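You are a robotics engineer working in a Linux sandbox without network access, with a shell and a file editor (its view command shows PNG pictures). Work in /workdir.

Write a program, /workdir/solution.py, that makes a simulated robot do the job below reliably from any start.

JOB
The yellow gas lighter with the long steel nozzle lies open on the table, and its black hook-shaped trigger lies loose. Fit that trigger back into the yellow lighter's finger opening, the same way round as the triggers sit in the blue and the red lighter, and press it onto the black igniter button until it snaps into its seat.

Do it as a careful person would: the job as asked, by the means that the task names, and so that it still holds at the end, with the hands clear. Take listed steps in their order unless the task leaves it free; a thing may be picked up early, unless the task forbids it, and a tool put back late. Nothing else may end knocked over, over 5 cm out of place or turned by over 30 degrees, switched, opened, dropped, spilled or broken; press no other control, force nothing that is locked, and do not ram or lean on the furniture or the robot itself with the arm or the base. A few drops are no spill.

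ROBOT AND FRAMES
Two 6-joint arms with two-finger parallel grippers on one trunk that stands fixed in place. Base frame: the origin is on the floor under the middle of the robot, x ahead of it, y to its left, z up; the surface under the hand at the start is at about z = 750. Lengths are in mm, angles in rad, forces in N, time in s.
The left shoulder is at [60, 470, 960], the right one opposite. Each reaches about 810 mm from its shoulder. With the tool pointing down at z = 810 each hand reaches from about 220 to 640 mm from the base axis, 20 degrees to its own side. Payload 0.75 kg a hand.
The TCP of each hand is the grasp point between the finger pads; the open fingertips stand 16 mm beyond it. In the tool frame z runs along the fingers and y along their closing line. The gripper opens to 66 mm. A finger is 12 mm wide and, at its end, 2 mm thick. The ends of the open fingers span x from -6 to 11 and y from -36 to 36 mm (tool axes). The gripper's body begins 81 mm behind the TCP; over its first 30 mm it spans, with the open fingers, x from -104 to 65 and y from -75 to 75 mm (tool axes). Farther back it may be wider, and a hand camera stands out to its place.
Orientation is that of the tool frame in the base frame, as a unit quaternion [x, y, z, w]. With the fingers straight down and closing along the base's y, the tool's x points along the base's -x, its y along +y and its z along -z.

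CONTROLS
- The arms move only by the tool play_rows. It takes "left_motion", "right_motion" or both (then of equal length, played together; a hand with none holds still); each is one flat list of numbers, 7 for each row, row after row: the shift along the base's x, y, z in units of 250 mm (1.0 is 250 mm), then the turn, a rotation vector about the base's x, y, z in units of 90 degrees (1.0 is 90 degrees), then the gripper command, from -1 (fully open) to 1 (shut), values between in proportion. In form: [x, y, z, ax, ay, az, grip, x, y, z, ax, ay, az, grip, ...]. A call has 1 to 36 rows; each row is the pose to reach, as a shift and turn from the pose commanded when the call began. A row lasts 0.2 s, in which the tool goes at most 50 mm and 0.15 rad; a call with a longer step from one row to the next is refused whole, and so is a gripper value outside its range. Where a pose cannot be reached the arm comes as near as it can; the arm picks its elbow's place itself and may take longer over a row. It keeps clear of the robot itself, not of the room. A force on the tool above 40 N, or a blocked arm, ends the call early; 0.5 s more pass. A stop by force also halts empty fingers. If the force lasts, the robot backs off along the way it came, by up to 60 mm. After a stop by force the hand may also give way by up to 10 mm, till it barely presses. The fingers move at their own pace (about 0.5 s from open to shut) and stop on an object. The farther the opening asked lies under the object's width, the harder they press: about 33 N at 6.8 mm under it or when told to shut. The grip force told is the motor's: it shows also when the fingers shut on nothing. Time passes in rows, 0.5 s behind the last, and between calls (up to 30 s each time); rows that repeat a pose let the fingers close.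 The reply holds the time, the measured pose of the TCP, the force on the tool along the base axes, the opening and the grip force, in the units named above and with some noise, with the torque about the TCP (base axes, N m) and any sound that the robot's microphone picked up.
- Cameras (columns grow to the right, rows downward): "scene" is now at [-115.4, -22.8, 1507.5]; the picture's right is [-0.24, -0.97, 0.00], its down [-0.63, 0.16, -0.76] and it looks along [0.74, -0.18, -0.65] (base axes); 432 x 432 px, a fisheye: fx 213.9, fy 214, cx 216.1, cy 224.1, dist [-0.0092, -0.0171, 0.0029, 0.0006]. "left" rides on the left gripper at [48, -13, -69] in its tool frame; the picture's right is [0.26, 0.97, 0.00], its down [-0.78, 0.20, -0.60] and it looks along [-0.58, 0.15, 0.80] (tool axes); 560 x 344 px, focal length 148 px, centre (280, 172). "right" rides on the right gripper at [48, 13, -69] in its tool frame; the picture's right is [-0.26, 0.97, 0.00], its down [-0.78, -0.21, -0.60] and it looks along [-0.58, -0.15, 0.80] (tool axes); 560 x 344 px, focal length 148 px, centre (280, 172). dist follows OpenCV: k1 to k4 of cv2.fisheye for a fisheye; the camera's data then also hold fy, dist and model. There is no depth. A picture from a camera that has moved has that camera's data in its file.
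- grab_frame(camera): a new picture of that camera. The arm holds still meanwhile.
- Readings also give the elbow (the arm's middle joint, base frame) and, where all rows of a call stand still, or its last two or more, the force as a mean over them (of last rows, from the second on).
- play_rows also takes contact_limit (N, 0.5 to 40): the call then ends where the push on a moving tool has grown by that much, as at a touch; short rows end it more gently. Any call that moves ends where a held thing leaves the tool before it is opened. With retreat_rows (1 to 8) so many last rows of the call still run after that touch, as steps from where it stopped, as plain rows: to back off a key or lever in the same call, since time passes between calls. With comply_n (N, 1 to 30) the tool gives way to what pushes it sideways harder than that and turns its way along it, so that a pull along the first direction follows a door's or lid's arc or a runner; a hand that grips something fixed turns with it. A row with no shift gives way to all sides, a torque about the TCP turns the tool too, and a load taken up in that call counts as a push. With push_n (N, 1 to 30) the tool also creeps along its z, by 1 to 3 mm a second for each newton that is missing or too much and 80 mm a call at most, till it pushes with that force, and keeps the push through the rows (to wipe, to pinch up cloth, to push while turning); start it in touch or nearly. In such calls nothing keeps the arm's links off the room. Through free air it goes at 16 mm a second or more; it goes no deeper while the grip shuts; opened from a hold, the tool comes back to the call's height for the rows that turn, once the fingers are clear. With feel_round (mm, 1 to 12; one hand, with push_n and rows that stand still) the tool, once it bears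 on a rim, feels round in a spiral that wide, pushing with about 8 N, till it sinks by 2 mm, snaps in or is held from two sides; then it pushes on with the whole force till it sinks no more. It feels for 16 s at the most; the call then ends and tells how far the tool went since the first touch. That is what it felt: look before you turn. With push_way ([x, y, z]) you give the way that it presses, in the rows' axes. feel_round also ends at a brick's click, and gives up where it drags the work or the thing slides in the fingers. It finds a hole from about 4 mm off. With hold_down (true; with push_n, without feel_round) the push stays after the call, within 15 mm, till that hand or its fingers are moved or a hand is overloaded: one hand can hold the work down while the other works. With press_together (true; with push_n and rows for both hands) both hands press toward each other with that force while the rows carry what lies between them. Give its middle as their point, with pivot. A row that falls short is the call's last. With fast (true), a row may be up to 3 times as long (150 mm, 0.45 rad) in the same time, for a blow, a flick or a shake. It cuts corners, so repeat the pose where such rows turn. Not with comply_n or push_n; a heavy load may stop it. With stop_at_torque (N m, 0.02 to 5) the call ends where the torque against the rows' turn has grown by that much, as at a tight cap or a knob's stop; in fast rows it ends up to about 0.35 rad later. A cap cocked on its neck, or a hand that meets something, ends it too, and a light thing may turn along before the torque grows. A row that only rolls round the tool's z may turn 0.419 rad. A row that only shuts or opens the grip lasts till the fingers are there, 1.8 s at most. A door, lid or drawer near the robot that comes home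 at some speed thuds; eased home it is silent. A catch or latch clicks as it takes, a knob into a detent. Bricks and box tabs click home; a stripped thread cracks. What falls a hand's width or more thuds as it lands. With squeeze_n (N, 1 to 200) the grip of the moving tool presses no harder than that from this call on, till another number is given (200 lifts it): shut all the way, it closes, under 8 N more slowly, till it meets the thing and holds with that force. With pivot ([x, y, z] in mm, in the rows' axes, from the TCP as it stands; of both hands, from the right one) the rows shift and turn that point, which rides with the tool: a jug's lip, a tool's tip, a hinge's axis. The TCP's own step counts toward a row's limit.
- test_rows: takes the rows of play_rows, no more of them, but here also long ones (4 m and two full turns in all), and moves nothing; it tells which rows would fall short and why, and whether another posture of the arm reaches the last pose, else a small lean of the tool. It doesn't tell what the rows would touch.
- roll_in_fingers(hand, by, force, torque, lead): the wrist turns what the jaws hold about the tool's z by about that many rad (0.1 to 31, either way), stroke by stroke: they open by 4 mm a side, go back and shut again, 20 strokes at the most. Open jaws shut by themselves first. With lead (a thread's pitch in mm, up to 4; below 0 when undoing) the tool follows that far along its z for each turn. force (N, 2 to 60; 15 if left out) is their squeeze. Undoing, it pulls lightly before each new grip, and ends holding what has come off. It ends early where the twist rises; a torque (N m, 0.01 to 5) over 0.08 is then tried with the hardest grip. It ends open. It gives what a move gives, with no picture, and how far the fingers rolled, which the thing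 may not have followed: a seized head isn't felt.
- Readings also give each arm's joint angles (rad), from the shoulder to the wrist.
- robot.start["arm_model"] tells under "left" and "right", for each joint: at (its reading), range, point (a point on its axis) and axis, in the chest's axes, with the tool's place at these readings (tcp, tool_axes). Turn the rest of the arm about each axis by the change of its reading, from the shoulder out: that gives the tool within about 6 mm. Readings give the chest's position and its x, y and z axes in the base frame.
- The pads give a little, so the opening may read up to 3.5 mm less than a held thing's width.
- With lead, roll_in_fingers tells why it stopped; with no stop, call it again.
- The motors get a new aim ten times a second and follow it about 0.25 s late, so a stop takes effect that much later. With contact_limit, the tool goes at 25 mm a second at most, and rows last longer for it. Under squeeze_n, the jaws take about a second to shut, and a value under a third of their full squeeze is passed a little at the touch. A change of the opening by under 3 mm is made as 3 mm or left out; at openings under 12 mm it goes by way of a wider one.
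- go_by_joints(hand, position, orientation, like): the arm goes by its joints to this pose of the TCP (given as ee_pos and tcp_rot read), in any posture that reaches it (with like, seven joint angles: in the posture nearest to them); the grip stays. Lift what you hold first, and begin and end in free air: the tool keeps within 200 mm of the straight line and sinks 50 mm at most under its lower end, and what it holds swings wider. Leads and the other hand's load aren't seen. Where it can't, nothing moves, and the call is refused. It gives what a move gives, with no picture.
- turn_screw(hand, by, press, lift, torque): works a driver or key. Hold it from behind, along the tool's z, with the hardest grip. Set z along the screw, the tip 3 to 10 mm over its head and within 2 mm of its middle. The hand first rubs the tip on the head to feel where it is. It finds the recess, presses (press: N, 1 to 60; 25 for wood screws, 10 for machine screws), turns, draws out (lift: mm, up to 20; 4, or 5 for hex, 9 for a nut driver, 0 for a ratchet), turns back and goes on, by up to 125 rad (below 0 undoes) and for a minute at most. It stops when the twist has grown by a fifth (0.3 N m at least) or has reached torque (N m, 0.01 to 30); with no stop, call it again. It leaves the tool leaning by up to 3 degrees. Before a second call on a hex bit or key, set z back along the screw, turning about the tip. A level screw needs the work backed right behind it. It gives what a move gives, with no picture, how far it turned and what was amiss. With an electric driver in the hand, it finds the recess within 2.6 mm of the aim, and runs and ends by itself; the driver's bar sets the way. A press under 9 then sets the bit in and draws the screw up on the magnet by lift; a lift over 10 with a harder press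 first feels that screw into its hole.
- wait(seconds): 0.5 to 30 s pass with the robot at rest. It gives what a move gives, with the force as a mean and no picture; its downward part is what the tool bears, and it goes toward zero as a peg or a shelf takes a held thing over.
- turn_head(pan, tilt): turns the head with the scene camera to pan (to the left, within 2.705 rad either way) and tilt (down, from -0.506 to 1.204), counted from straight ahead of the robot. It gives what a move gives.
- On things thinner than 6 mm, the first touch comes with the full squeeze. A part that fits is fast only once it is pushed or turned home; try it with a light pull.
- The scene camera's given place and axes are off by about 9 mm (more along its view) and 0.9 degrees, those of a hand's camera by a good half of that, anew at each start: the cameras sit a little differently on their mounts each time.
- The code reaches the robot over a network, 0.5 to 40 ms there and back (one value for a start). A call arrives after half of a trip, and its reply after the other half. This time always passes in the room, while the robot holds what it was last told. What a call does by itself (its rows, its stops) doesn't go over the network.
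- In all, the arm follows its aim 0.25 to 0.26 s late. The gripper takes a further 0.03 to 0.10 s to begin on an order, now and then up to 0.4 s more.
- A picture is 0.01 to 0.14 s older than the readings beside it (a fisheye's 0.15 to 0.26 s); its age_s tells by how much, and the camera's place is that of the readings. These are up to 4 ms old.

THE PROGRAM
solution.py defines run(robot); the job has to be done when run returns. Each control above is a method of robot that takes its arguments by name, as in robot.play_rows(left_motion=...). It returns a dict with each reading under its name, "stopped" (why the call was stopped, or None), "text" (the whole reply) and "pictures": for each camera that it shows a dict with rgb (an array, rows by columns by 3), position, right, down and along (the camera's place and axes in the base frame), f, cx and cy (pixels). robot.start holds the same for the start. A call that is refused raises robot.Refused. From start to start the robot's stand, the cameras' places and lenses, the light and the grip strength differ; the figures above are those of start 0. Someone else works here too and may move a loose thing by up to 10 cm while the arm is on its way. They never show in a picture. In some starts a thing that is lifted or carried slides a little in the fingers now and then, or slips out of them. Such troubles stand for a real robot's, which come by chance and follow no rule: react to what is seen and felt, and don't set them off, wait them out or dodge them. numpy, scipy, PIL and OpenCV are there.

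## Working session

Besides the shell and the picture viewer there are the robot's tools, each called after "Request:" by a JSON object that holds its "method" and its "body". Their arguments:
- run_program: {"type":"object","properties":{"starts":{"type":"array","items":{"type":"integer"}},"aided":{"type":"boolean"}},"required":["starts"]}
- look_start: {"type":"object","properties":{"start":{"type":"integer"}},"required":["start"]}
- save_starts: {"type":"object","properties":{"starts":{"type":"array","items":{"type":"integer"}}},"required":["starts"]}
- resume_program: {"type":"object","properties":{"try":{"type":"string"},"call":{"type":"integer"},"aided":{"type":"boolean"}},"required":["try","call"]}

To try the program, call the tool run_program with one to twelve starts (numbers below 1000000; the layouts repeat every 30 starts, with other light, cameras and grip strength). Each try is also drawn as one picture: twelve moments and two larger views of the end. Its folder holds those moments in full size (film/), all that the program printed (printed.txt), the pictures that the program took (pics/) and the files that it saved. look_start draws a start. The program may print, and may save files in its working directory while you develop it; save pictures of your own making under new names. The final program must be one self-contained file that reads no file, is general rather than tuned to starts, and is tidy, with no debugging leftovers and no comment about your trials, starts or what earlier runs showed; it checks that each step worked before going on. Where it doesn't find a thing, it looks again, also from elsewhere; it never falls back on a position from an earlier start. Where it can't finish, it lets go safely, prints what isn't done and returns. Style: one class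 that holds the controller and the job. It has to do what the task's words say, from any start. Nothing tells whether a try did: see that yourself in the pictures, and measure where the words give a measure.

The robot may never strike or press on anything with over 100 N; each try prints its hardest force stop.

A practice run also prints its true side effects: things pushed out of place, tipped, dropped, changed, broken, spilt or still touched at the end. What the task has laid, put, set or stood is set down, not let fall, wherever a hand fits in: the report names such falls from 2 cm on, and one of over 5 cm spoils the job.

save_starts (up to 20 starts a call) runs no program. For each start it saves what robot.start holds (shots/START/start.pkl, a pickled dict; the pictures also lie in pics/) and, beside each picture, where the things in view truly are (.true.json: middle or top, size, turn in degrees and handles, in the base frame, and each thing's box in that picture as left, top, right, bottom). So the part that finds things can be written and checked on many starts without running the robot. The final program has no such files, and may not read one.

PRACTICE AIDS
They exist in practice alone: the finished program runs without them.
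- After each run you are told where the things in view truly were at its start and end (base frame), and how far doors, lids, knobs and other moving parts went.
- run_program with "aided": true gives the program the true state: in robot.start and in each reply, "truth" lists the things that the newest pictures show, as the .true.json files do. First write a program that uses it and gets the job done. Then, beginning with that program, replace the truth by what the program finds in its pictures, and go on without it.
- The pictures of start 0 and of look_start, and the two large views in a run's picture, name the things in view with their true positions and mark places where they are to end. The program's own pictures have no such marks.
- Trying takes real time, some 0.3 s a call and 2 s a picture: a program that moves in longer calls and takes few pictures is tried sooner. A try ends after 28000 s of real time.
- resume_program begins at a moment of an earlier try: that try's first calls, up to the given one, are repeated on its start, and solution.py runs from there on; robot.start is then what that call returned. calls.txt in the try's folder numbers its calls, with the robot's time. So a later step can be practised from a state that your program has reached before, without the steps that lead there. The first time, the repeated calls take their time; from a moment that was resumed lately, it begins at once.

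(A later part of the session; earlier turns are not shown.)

Request:
{"method": "resume_program", "body": {"try": "047_start10", "call": 79, "aided": true}}

```text
start 10: the program ran to its end; ended at 124 s after 17 calls; force stops 0; side effects: lighter trigger is still touched; picture: runs/049_start10/film.png
truly, at the start (base frame, mm): yellow lighter igniter button middle [327.0, 111.0, 759.0], slid to -0.0 (shut 0.0, open 4.0); lighter trigger middle [435.0, 13.0, 754.0], turned -90.0 degrees; small screwdriver middle [625.0, -7.0, 758.0], turned 51.0 degrees; lighter cover middle [575.0, -243.0, 764.0], turned 3.0 degrees; gas lighter middle [381.0, 105.0, 757.0], turned 0.0 degrees; ignition wire middle [355.0, 108.0, 761.0]; lighter trigger middle [598.0, -239.0, 759.0], turned -90.0 degrees; gas lighter middle [631.0, -240.0, 757.0], turned 3.0 degrees; lighter cover middle [585.0, -317.0, 764.0], turned -4.0 degrees; tape roll middle [622.0, 345.0, 763.0], turned -70.0 degrees; tweezers middle [555.0, 476.0, 754.0], turned -8.0 degrees; lighter collar middle [647.0, -246.0, 759.0], turned 5.0 degrees; tweezer arm middle [550.0, 481.0, 754.0], turned to -0.0 degrees (shut 0.0, open 4.0); lighter collar middle [690.0, -16.0, 759.0], turned -174.0 degrees; gas lighter middle [642.0, -320.0, 757.0], turned -4.0 degrees; lighter cover middle [598.0, 184.0, 755.0], turned 58.0 degrees
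truly, at the end (base frame, mm): yellow lighter igniter button middle [328.0, 111.0, 759.0], slid to -0.0 (shut 0.0, open 4.0); lighter trigger middle [351.0, 105.0, 759.0], turned -108.0 degrees; gas lighter middle [382.0, 104.0, 757.0], turned -1.0 degrees; gas hose middle [348.0, 104.0, 756.0]; ignition wire middle [355.0, 107.0, 757.0]; yellow lighter gas lever middle [317.0, 101.0, 761.0], slid to -0.0 (shut 0.0, open 4.0); yellow lighter flame lever middle [307.0, 88.0, 759.0], turned to 0.0 degrees (shut -14.0, open 14.0); nozzle insulator middle [587.0, 45.0, 754.0], turned -62.0 degrees; lighter cover middle [598.0, 184.0, 755.0], turned 58.0 degrees; small screwdriver middle [625.0, -7.0, 758.0], turned 51.0 degrees; lace mat middle [650.0, 100.0, 750.0], its own corners [[526.0, 273.0, 750.0], [526.0, -73.0, 750.0], [774.0, -74.0, 750.0], [774.0, 273.0, 750.0]], 100% lying open; lighter cover middle [585.0, -317.0, 764.0], turned -4.0 degrees; lighter cover middle [575.0, -243.0, 764.0], turned 3.0 degrees; lighter collar middle [690.0, -16.0, 759.0], turned -174.0 degrees; gas lighter middle [642.0, -320.0, 757.0], turned -4.0 degrees; gas lighter middle [631.0, -240.0, 757.0], turned 3.0 degrees
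truly, parts that move: yellow lighter igniter button slides from 0 (shut) to 4 (open) mm: -0 at the start, -0 to -0 on the way, -0 at the end; tweezer arm turns from 0 (shut) to 4 (open) degrees: -0 at the start, -0 to -0 on the way, -0 at the end; yellow lighter gas lever slides from 0 (shut) to 4 (open) mm: -0 at the start, -0 to -0 on the way, -0 at the end; yellow lighter flame lever turns from -14 (shut) to 14 (open) degrees: 0 at the start, 0 to 0 on the way, 0 at the end
start [ 0.1 -0.   6.3] Fz 1.3 rel [-30.   2.   3.] yaw -9 tilt 12 [751.0, 769.0] L [381.0, 105.0] 0 [355.0, 107.0, 758.0]
1 [ 0.4 -0.3  5.9] Fz 2.6 rel [-30.   2.   3.] yaw -9 tilt 12 [751.0, 769.0] L [381.0, 105.0] 0 [355.0, 107.0, 758.0]
2 [-0.8  1.2  2.8] Fz -0.2 rel [-31.   1.   3.] yaw -8 tilt 6 [754.0, 767.0] L [381.0, 105.0] 0 [355.0, 107.0, 758.0]
3 [-0.4  1.5  2.3] Fz 1.1 rel [-31.   1.   3.] yaw -9 tilt 6 [754.0, 767.0] L [381.0, 105.0] 0 [355.0, 107.0, 758.0]
4 [-0.3  1.8  1.3] Fz 1.4 rel [-31.   1.   2.] yaw -8 tilt 6 [753.0, 765.0] L [381.0, 105.0] 0 [355.0, 107.0, 757.0]
5 [0.1 1.3 1.1] Fz 5.0 rel [-32.   2.   2.] yaw -7 tilt 6 [753.0, 765.0] L [382.0, 104.0] 0 [355.0, 107.0, 757.0]
6 [0.2 0.9 1. ] Fz 4.3 rel [-32.   1.   2.] yaw -7 tilt 6 [752.0, 765.0] L [382.0, 104.0] 0 [355.0, 107.0, 757.0]
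7 [0.5 0.8 0.8] Fz 6.3 rel [-31.    0.5   2. ] yaw -6 tilt 6 [752.0, 765.0] L [382.0, 104.0] -1 [355.0, 107.0, 757.0]
8 [0.7 0.6 0.8] Fz 6.6 rel [-31.    0.5   2. ] yaw -6 tilt 6 [752.0, 765.0] L [382.0, 104.0] -1 [355.0, 107.0, 757.0]
{'name': 'lighter trigger', 'centre': [351.0, 105.0, 759.0], 'size': [28.0, 45.0, 8.0], 'yaw': -108.0, 'tilt': 6, 'foot_top_z': [752.0, 765.0]}
```

```bash
cd /workdir; ls; cat mk.sh; wc -l src/*.py; cat src/head.py
```

```text
__pycache__
an3.py
an4.py
an5.py
an6.py
crop.py
e1.py
e2.py
e3.py
fing.pkl
fing.py
geo.py
hull.py
lb.py
lg.py
lib.py
lig.pkl
ligfit.py
log.txt
lviews.pkl
lwalls.pkl
mk.sh
old_sol.py
ov.py
pics
plot.py
pp.py
refit_t.py
runs
sfm.py
sfm_L.pkl
shots
show.py
solution.py
src
src_037
src_044
src_old
start0
sv.py
sv2.py
t1.py
t10.py
t11.py
t12.py
t13.py
t14.py
t15.py
t16.py
t17.py
t18.py
t19.py
t2.py
t20.py
t3.py
t4.py
t5.py
t6.py
t7.py
t8.py
t9.py
trig.pkl
trig.py
v
views_L.pkl
vis.py
xr.sh
zoom.py
#!/bin/bash
cd /workdir/src; cat "$@" > ../solution.py; python3 -m py_compile ../solution.py
  232 src/arm.py
   82 src/dbg.py
  399 src/head.py
  205 src/job.py
    5 src/r1.py
   19 src/x.py
   22 src/x1.py
   27 src/x10.py
   19 src/x11.py
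   15 src/x12.py
   15 src/x13.py
   12 src/x14.py
    7 src/x15.py
    9 src/x16.py
    7 src/x17.py
    8 src/x18.py
    7 src/x19.py
   21 src/x2.py
   16 src/x20.py
   16 src/x21.py
    9 src/x3.py
   15 src/x30.py
   24 src/x31.py
   18 src/x32.py
   13 src/x4.py
   19 src/x40.py
   12 src/x41.py
   13 src/x5.py
    9 src/x6.py
   11 src/x7.py
   16 src/x8.py
   16 src/x9.py
   43 src/xc.py
   15 src/xd.py
   17 src/xe.py
 1393 total
"""Fit the loose trigger into the open yellow gas lighter and press it into its seat.

Lengths are in mm and angles in rad. Poses are 4 x 4 matrices. The pose of a hand is
that of the point between its fingertips, with the tool's axes.
"""
import cv2
import numpy as np
from scipy.ndimage import gaussian_filter1d, map_coordinates
from scipy.spatial.transform import Rotation


def turn(vector):
    return Rotation.from_rotvec(vector).as_matrix()


def rotvec(matrix):
    return Rotation.from_matrix(matrix).as_rotvec()


def frame(position=(0, 0, 0), rotation=np.eye(3)):
    pose = np.eye(4)
    pose[:3, :3], pose[:3, 3] = rotation, position
    return pose


def shift(x=0, y=0, z=0):
    return frame((x, y, z))


def spin(x=0, y=0, z=0):
    """A turn by a rotation vector in degrees."""
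    return frame(rotation=turn(np.radians([x, y, z])))


def inv(pose):
    return frame(-pose[:3, :3].T @ pose[:3, 3], pose[:3, :3].T)


def apply(pose, points):
    return np.asarray(points, float) @ pose[:3, :3].T + pose[:3, 3]


def coords(pose):
    return np.r_[pose[:3, 3], rotvec(pose[:3, :3])]


def gap(start, goal):
    """Shift and turn, along the base axes, that lead from one pose to another."""
    return np.r_[goal[:3, 3] - start[:3, 3], rotvec(goal[:3, :3] @ start[:3, :3].T)]


def advance(pose, step):
    return frame(pose[:3, 3] + step[:3], turn(step[3:]) @ pose[:3, :3])


def unit(vectors):
    return vectors / (np.linalg.norm(vectors, axis=-1, keepdims=True) + 1e-12)


def size(vector):
    return float(np.linalg.norm(vector))


# The robot.
HANDS = ("left", "right")
TABLE = 750.0
TIP = shift(3.3, 0, 16.6)  # fingertips in the tool frame
DOWN = spin(y=180)
OPEN = 66.0
JOINTS = [0, 1, 3, 4, 5, 6]
SHOULDER, ROLL = 1, 5
WITHOUT_SHOULDER = (1, 0, 1, 1, 1, 1)
PLAY = np.array([2.8, 23.0, 6.0, 2.6, 3.2, 3.8]) * 1e-3  # lead that overcomes a joint's friction
SOFTNESS = np.array([1, 1, 1, 6, 6, 6])  # how the joints give under the same torque
PARKING = {"left": (290, 330, 940), "right": (290, -330, 940)}
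LOOKOUTS = {hand: [(x, y * side, 900) for y in (60, 220) for x in (380, 280)] for hand, side in zip(HANDS, (1, -1))}
ATTEMPTS = 4
FOCAL, CENTRE, PICTURE = 148.2, np.array([279.5, 171.5]), (344, 560)
MOUNT = {
    "left": frame((44.6, -12.6, -86.4), turn(rotvec([[0.2563, -0.7759, -0.5765], [0.9666, 0.2055, 0.1532], [0, -0.5965, 0.8026]]))),
    "right": frame((44.6, 12.6, -86.4), turn(rotvec([[-0.2563, -0.7759, -0.5765], [0.9666, -0.2055, -0.1532], [0, -0.5965, 0.8026]]))),
}
FINGER_NEAR, FINGER_FAR = np.array([5.11, 0.2, 0.09]), np.array([-5.08, 0.21, -0.13])
NEAR_RISE, FAR_RISE = np.array([0.206, 0.422, -1]), np.array([-0.343, 0.089, -1])
FINGER_PARTS = (
    [FINGER_NEAR, FINGER_FAR, FINGER_FAR + 80 * FAR_RISE, FINGER_NEAR + 48 * NEAR_RISE, (15, 7.3, -48)],
    [(14, 7, -48), (14, 20, -48), (16, 29, -52), (17, 34, -60), (17, 36, -70), (17, 46, -88), (-32, 46, -88), (-32, 7.5, -85)],
)

# Weights of red, green, blue and clipped brightness that rise from a thing to its surroundings.
YELLOW, BLACK, FINGER = (-1, 1, 0, 0), (-0.45, 1, 0, 0), (0, 0, 0, 1)
DARK_PART, LIGHT_PART, WHITE_PART = (0.7, 0.3, 0, 0), (-0.7, -0.3, 0, 0), (0, 0, -1, 0)

# Shapes are upright walls: (corners counter-clockwise, closed, foot, top, colour).
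# The lighter's frame lies on the table under its middle, with x toward the nozzle.
LIGHTER_RIM = [
    ([(-134.6, -2.6), (-135.4, -8.2), (-135.4, -14.1), (-133.4, -18.8), (-129.6, -21.4), (-124, -22.4),
      (-112, -22.9), (-98, -22.7), (-81, -21.7)], False, 5.7, 9, YELLOW),
    ([(-70, -20.7), (-58, -20.8), (-46, -20.7), (-34.1, -19.8), (-22, -18.5), (-9.9, -16.9), (-0.7, -15.5),
      (0.6, -12.8), (2, -12.3), (13, -12.1)], False, 7.1, 8.6, YELLOW),
    ([(13, 1.9), (-2.4, 2), (-5.4, 3.1), (-7.8, 8.1), (-10.3, 13.4), (-14.3, 17.5), (-18.9, 20), (-25, 21.5),
      (-31.8, 21.8), (-44.2, 21.4), (-57.8, 20.2), (-74.1, 18.3), (-90.1, 16.5), (-106, 13.9), (-120.2, 10.9),
      (-130.4, 8.2), (-133.9, 5.3), (-135.4, 0)], False, 7.7, 9.2, YELLOW),
    ([(22, -10.3), (90, -9.8)], False, 8.9, 9.9, YELLOW),
    ([(90, 0.2), (22, 0)], False, 7.8, 10.8, YELLOW),
]
FINGER_OPENING = [
    ([(-48.7, 16.9), (-45.6, 18), (-36, 18.3), (-27.3, 18.4), (-21.6, 17.3), (-17.1, 15), (-13.4, 11.1)],
     False, 7.1, 9.3, YELLOW),
    ([(-51.6, 8.8), (-50.8, 12.8), (-49.4, 16.4)], False, 2.7, 4.7, YELLOW),
    ([(-14.8, -6), (-24.9, -7.5), (-35.5, -9.2), (-41.8, -9.3), (-45.9, -8.2)], False, 1.4, 4.8, YELLOW),
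]
LIGHTER_PARTS = [
    ([(-73.6, -19.5), (-73.7, -13.5)], False, 9, 12, DARK_PART),
    ([(-76.2, -14), (-76.3, -20)], False, 9, 11.3, DARK_PART),
    ([(-76.9, -6), (-76.7, -12)], False, 9, 13.6, DARK_PART),
    ([(-75.5, 8.5), (-75.4, 2.5)], False, 11, 14, DARK_PART),
    ([(-65.6, 1.1), (-72.4, -6.2), (-72.5, -11.5)], False, 11, 13.4, WHITE_PART),
    ([(-69.1, -6.9), (-64.5, -2.5)], False, 12.1, 13.2, WHITE_PART),
    ([(-58.1, -6), (-59.3, -3.8), (-62, -3.6), (-63.5, -5.6), (-62.1, -8.4), (-59.1, -8.2), (-58.1, -6)],
     False, 11.2, 12.5, LIGHT_PART),
]
# The trigger's frame lies at half its height, with x from the stubs toward the blade's end.
TRIGGER_WALLS = [
    ([(-11.5, 11.3), (-12.6, 7.1), (-12.7, 2.8), (-12.2, -2.6), (-10.1, -6.2), (-7.7, -9.9), (5, -9.9), (0.9, -5.5),
      (-0.5, -1.9), (-1.3, 3.7), (-0.9, 10.7), (-2.9, 11.9)], True, -2.8, 2.8, BLACK),
    ([(-3.4, 11.3), (-0.9, 9.7), (0.4, 13.6), (-0.5, 14.5), (-1.7, 14.1)], True, -2.4, 2.4, BLACK),
    ([(-7.7, -9.9), (-7.7, -12.6), (19.4, -12.5), (19.5, -10.1)], True, -3.3, 3.3, BLACK),
    ([(-22.7, -0.2), (-22.8, -3.7), (-10.4, -3.7), (-10.4, -0.1)], True, -1.8, 1.8, BLACK),
    ([(-16.9, 3.7), (-16.9, 1.4), (-12, 1.4), (-12, 3.8)], True, -1.8, 1.8, BLACK),
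]
TRIGGER_REST = 4.0  # height of its frame when it lies on the table
SEAT = shift(-32.2, 1.5, 9.0) @ spin(z=-7)  # the fitted trigger in the lighter's frame


def pointing(point, side, lean):
    """A hand with its fingertips at a point, closing along x and leaning about x, its camera on one side of y."""
    return shift(*point) @ spin(x=lean) @ spin(z=-90 * side) @ DOWN


def holding(side, lean):
    """The hand in the trigger's frame, across the free end of the hook, which stands over the finger opening."""
    return shift(-6.2, 10.3) @ spin(z=-8) @ pointing((0, lean / 15, abs(lean) / 15 - 1.5), side, lean)


def pressing(side, lean):
    """The shut hand in the trigger's frame, on the root of the blade, where a press doesn't tip it."""
    return shift(-1, -10) @ spin(z=7) @ pointing((0, -5 * (lean < 0), 3.3 + (lean < 0) * abs(lean) / 12), side, lean)


def edge_table(rows, solids=()):
    rows = np.array(rows)
    return dict(point=rows[:, :3], along=rows[:, 3:6], face1=rows[:, 6:9], face2=rows[:, 9:12],
                colour=rows[:, 12:], solids=solids)


def wall_edges(walls, pitch):
    """Points on the edges of walls, each with its direction and the two faces that meet in it."""
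    rows = []
    for corners, closed, foot, top, colour in walls:
        corners = np.array(corners, float)
        normals = []
        for a, b in zip(corners, np.roll(corners, -1, 0) if closed else corners[1:]):
            along = unit(b - a)
            normals.append(np.array([along[1], -along[0], 0]))
            count = max(1, round(size(b - a) / pitch))
            for share in (np.arange(count) + 0.5) / count:
                for z, cap in ((foot, -1), (top, 1)):
                    rows.append(np.r_[a + share * (b - a), z, along, 0, normals[-1], 0, 0, cap, colour])
        for i in range(len(normals) if closed else 0):
            if np.cross(normals[i - 1], normals[i])[2] > 0.3:
                for z in np.linspace(foot, top, 5)[1:-1]:
                    rows.append(np.r_[corners[i], z, 0, 0, 1, normals[i - 1], normals[i], colour])
    return edge_table(rows, [(np.array(c, float), foot, top) for c, closed, foot, top, _ in walls if closed])


def finger_edges(width):
    lines = ((FINGER_NEAR, NEAR_RISE, np.linspace(3, 42, 20), (1, 0, 0.206), (0, 1, 0.422)),
             (FINGER_NEAR, FINGER_FAR - FINGER_NEAR, np.linspace(0.25, 0.75, 4), (0, -1, 0), (0, 0, 1)),
             (FINGER_FAR, FAR_RISE, np.linspace(3, 62, 24), (0, -1, -0.089), (-1, 0, 0.343)))
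    rows = []
    for side in (-1, 1):
        for corner, along, places, face1, face2 in lines:
            for place in places:
                parts = np.array([corner + place * along + (0, width / 2, 0), unit(along), face1, face2])
                rows.append(np.r_[(parts * (1, side, 1)).ravel(), FINGER])
    return edge_table(rows)


RIM = wall_edges(LIGHTER_RIM, 1.5)
LIGHTER = wall_edges(LIGHTER_RIM + FINGER_OPENING + LIGHTER_PARTS, 1.5)
TRIGGER = wall_edges(TRIGGER_WALLS, 0.8)


def project(points):
    return points[..., :2] / np.maximum(points[..., 2:], 1e-3) * FOCAL + CENTRE


def silhouette(model, pose, scale=1):
    """Mask of the model's solids at a pose in the camera's frame."""
    mask = np.zeros((PICTURE[0] * scale, PICTURE[1] * scale), np.uint8)
    for corners, foot, top in model["solids"]:
        low, high = (project(apply(pose, np.c_[corners, np.full(len(corners), z)])) for z in (foot, top))
        sides = [np.array([low[i - 1], low[i], high[i], high[i - 1]]) for i in range(len(corners))]
        for face in [low, high] + sides:
            fine = np.clip((face + 0.5) * scale - 0.5, -1e4, 1e4) * 16
            cv2.fillPoly(mask, [np.round(fine).astype(np.int32)], 1, shift=4)
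    return mask


def finger_mask(mount, width):
    mask = np.zeros(PICTURE, np.uint8)
    for part in FINGER_PARTS:
        for side in (-1, 1):
            corners = (np.array(part) + (0, width / 2, 0)) * (1, side, 1)
            pixels = np.clip(project(apply(inv(mount), corners)), -3000, 3000)
            cv2.fillConvexPoly(mask, cv2.convexHull(np.round(pixels).astype(np.int32)), 1)
    return cv2.dilate(mask, np.ones((5, 5)))


def sample(mask, pixels):
    index = np.round(pixels).astype(int).clip(0, np.array(mask.shape[1::-1]) - 1)
    return mask[index[..., 1], index[..., 0]]


def outline(model, pose, hidden):
    """The model's visible outline: indices of its points, their pixels and outward normals."""
    eye = inv(pose)[:3, 3] - model["point"]
    index = np.flatnonzero((eye * model["face1"]).sum(1) * (eye * model["face2"]).sum(1) < 0)
    points = model["point"][index]
    seen = apply(pose, points)
    pixels = project(seen)
    along = project(apply(pose, points + 0.01 * model["along"][index])) - pixels
    outward = project(apply(pose, points + 0.01 * (model["face1"] + model["face2"])[index])) - pixels
    normals = unit(along[:, ::-1] * (1, -1))
    normals *= np.sign((normals * outward).sum(1))[:, None]
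    keep = (seen[:, 2] > 10) & (np.abs(pixels - CENTRE) < CENTRE - 3).all(1) & (sample(hidden, pixels) == 0)
    if model["solids"]:
        mask = silhouette(model, pose, 4)
        for distance in (0.5, 1.2, 2):
            keep &= sample(mask, (pixels + distance * normals + 0.5) * 4 - 0.5) == 0
    return index[keep], pixels[keep], normals[keep]


def find_edges(image, pixels, normals, colours, reach):
    """Offset along each normal to the steepest rise of the weighted colour, and that steepness."""
    steps = np.arange(-reach - 1, reach + 1.01, 0.25)
    rays = pixels[:, None] + steps[:, None] * normals[:, None]
    profile = sum(colours[:, k, None] * map_coordinates(image[..., k], [rays[..., 1], rays[..., 0]], order=1, mode="nearest")
                  for k in range(4))
    slope = 4 * gaussian_filter1d(profile, 2.5, axis=1, order=1)
    rows = np.arange(len(pixels))
    peak = 4 + (slope[:, 4:-4] * (1 - 0.3 * (steps[4:-4] / reach) ** 2)).argmax(1)
    for _ in range(2):
        peak = np.clip(peak + np.sign(slope[rows[:, None], peak[:, None] + (0, -1, 1)].argmax(1).choose((0, -1, 1))),
                       1, len(steps) - 2)
    before, at, after = (slope[rows, peak + k] for k in (-1, 0, 1))
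    return steps[peak] + 0.25 * np.clip(0.5 * (before - after) / np.minimum(before - 2 * at + after, -1e-9), -1, 1), at


def fit(image, hidden, model, prior, spread, reaches, pose=None, pivot=np.eye(4)):
    """Pose of a model in the camera's frame that lays its outline on the picture's edges.

    spread is the prior's uncertainty (mm and degrees) about the pivot, in the model's axes.
    Also returns the share and the number of outline points that lie on an edge.
    """
    pose = prior if pose is None else pose
    stiffness = 1 / np.r_[spread[:3], np.radians(spread[3:])] ** 2
    for reach in list(reaches) + [None]:
        index, pixels, normals = outline(model, pose, hidden)
        if len(index) < 10:
            return pose, 0.0, 0
        offsets, slopes = find_edges(image, pixels, normals, model["colour"][index], reach or 2)
        if reach is None:
            depths = apply(pose, model["point"][index])[:, 2]
            good = (slopes > 4) & (np.abs(offsets) < 0.7 * np.clip(FOCAL / depths, 1, 1.6))
            return pose, good.mean(), int(good.sum())
        points = apply(inv(pivot), model["point"][index])
        jacobian = np.array([((project(apply(pose @ pivot @ advance(np.eye(4), step), points)) - pixels) * normals).sum(1)
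                             for step in 1e-5 * np.eye(6)]).T / 1e-5
        weights = (slopes > 4) / (1 + (4 * offsets / reach) ** 2) / max(0.5, reach / 4) ** 2
        drift = coords(inv(prior @ pivot) @ pose @ pivot)
        step = np.linalg.solve(jacobian.T @ (jacobian * weights[:, None]) + np.diag(stiffness),
                               jacobian.T @ (weights * offsets) - stiffness * drift)
        pose = pose @ pivot @ advance(np.eye(4), step) @ inv(pivot)


def channels(rgb):
    rgb = np.asarray(rgb, np.float32)
    return np.dstack([rgb, np.minimum(rgb.max(2), 140)])


def find_mount(image, hand, width):
    """Place of a hand's camera, from the edges of its open fingers."""
    eye = MOUNT[hand]
    pose, share, _ = fit(image, np.zeros(PICTURE, np.uint8), finger_edges(width), inv(eye), (4.5, 3, 4.5, 0.3, 0.3, 0.3),
                         (35, 25, 12, 6, 3, 2, 2), pivot=frame(eye[:3, 3]))
    return inv(pose), share


def plan_view(layer, hidden, eye, height, pitch):
    """A layer of the picture laid on the plane at this height above the table, and the corner of that map."""
    corner = eye[:2, 3] + eye[:2, 2] * (eye[2, 3] - TABLE) * 0.5
    radius = np.clip(1.6 * (eye[2, 3] - TABLE), 200, 420)
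    corner = corner - radius
    x, y = np.meshgrid(*(start + np.arange(0, 2 * radius, pitch) for start in corner))
    seen = apply(inv(eye), np.dstack([x, y, np.full_like(x, TABLE + height)]))
    pixels = project(seen).astype(np.float32)
    valid = (seen[..., 2] > 10) & (np.abs(pixels - CENTRE) < CENTRE).all(2) & (sample(hidden, pixels) == 0)
    plan = cv2.remap(layer.astype(np.float32), pixels[..., 0], pixels[..., 1], cv2.INTER_LINEAR)
    return np.where(valid, plan, 0).astype(np.float32), corner


def candidates(layer, hidden, eye, shape, height, pitch, count=3):
    """Poses on the table at which a shape fits the bright parts of a layer best.

    shape is a list of (polygon, filled), drawn in order about its own origin.
    """
    plan, corner = plan_view(layer, hidden, eye, height, pitch)
    half = int(max(np.linalg.norm(polygon, axis=1).max() for polygon, _ in shape) / pitch) + 6
    yaws = np.arange(0, 360, 7.5)
    best, best_yaw = np.full(plan.shape, -1, np.float32), np.zeros(plan.shape)
    for yaw in yaws:
        inside = np.zeros((2 * half + 1, 2 * half + 1), np.uint8)
        for polygon, filled in shape:
            corners = np.array(polygon) @ spin(z=yaw)[:2, :2].T / pitch + half
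            cv2.fillPoly(inside, [np.round(corners * 16).astype(np.int32)], 255 * filled, cv2.LINE_AA, 4)
        inside = inside / np.float32(255)
        around = cv2.dilate(inside, np.ones((7, 7))) - inside
        score = cv2.filter2D(plan, -1, inside / inside.sum() - around / around.sum(), borderType=cv2.BORDER_CONSTANT)
        best_yaw[score > best] = yaw
        best = np.maximum(best, score)
    found = []
    for _ in range(count):
        row, column = np.unravel_index(best.argmax(), best.shape)
        if best[row, column] < 0.25:
            break
        found.append(shift(*(corner + pitch * np.array([column, row])), TABLE) @ spin(z=best_yaw[row, column]))
        cv2.circle(best, (int(column), int(row)), half // 2, -1, -1)
    return found


def darkness(image):
    level = image @ np.float32(BLACK) + 0.5 * np.ptp(image[..., :3], axis=2)
    return np.clip(2.0 - 2.5 * level / np.percentile(level, 75), 0, 1)


def yellowness(image):
    red, green, blue = image[..., 0], image[..., 1], image[..., 2]
    return np.clip(6 * (green - blue) / (red + 20) - 0.5, 0, 1) * (red > green)


LIGHTER_MIDDLE = shift(-62, 0, 0)
LIGHTER_SHAPE = [(apply(inv(LIGHTER_MIDDLE), np.c_[polygon, np.zeros(len(polygon))])[:, :2], filled) for polygon, filled in
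                 ((sum((wall[0] for wall in LIGHTER_RIM[:3]), []), True), (sum((wall[0] for wall in FINGER_OPENING[::-1]), []), False))]
TRIGGER_SHAPE = [(np.array(wall[0]), True) for wall in TRIGGER_WALLS]
LIGHTER_PIVOT = shift(-40, 0, 9)


YELLOW_SPOTS = [(-40, -15, 5), (-30, -14, 5), (-22, -13, 5), (-62, 15, 6), (-70, 14, 6), (-80, 13, 6)]
IGNITER_SPOTS = [(-64, 5.5, 11), (-68, 5.5, 11), (-72, 5.5, 11)]


def fit_lighter(image, hidden, eye, guess):
    """The lighter's pose near a guess and the number of edge points that bear it out, or None."""
    prior = inv(eye) @ guess
    pose, _, _ = fit(image, hidden, RIM, prior, (10, 10, 4, 0.5, 0.5, 5), (10, 7, 5, 4), pivot=LIGHTER_PIVOT)
    pose, share, count = fit(image, hidden, LIGHTER, prior, (10, 10, 10, 2.3, 2.3, 4), (6, 5, 4, 3, 2, 2, 1.5), pose, LIGHTER_PIVOT)
    return (eye @ pose, count) if share > 0.7 and count > 80 else None


def is_open_lighter(image, hidden, eye, lighter):
    """Whether a thing of the lighter's shape is yellow and shows the black igniter, unlike the loose cover."""
    yellow, igniter = (project(apply(inv(eye) @ lighter, spots)) for spots in (YELLOW_SPOTS, IGNITER_SPOTS))
    in_view = (np.abs(igniter - CENTRE) < CENTRE).all() and not sample(hidden, igniter).any()
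    return in_view and np.sort(sample(yellowness(image), yellow))[-3] > 0.5 and sample(darkness(image), igniter).mean() > 0.3


def fit_trigger(image, hidden, eye, guess, spread=(6, 6, 6, 2, 2, 8), least=0.87, pivot=np.eye(4)):
    """The trigger's pose near a guess and the number of edge points that bear it out, or None."""
    pose, share, count = fit(image, hidden, TRIGGER, inv(eye) @ guess, spread, (4, 3, 3, 2, 2, 1.5, 1.5), pivot=pivot)
    return (eye @ pose, count) if share > least and count > 100 * least else None


def best(fits):
    return max(filter(None, fits), key=lambda found: found[1], default=(None, 0))[0]


def find_lighter(image, hidden, eye):
    fits = (fit_lighter(image, hidden, eye, place @ inv(LIGHTER_MIDDLE))
            for place in candidates(yellowness(image), hidden, eye, LIGHTER_SHAPE, 7, 3))
    return best(found for found in fits if found and is_open_lighter(image, hidden, eye, found[0]))


def find_trigger(image, hidden, eye):
    return best(fit_trigger(image, hidden, eye, place @ shift(z=TRIGGER_REST))
                for place in candidates(darkness(image), hidden, eye, TRIGGER_SHAPE, 5, 1.3))
```

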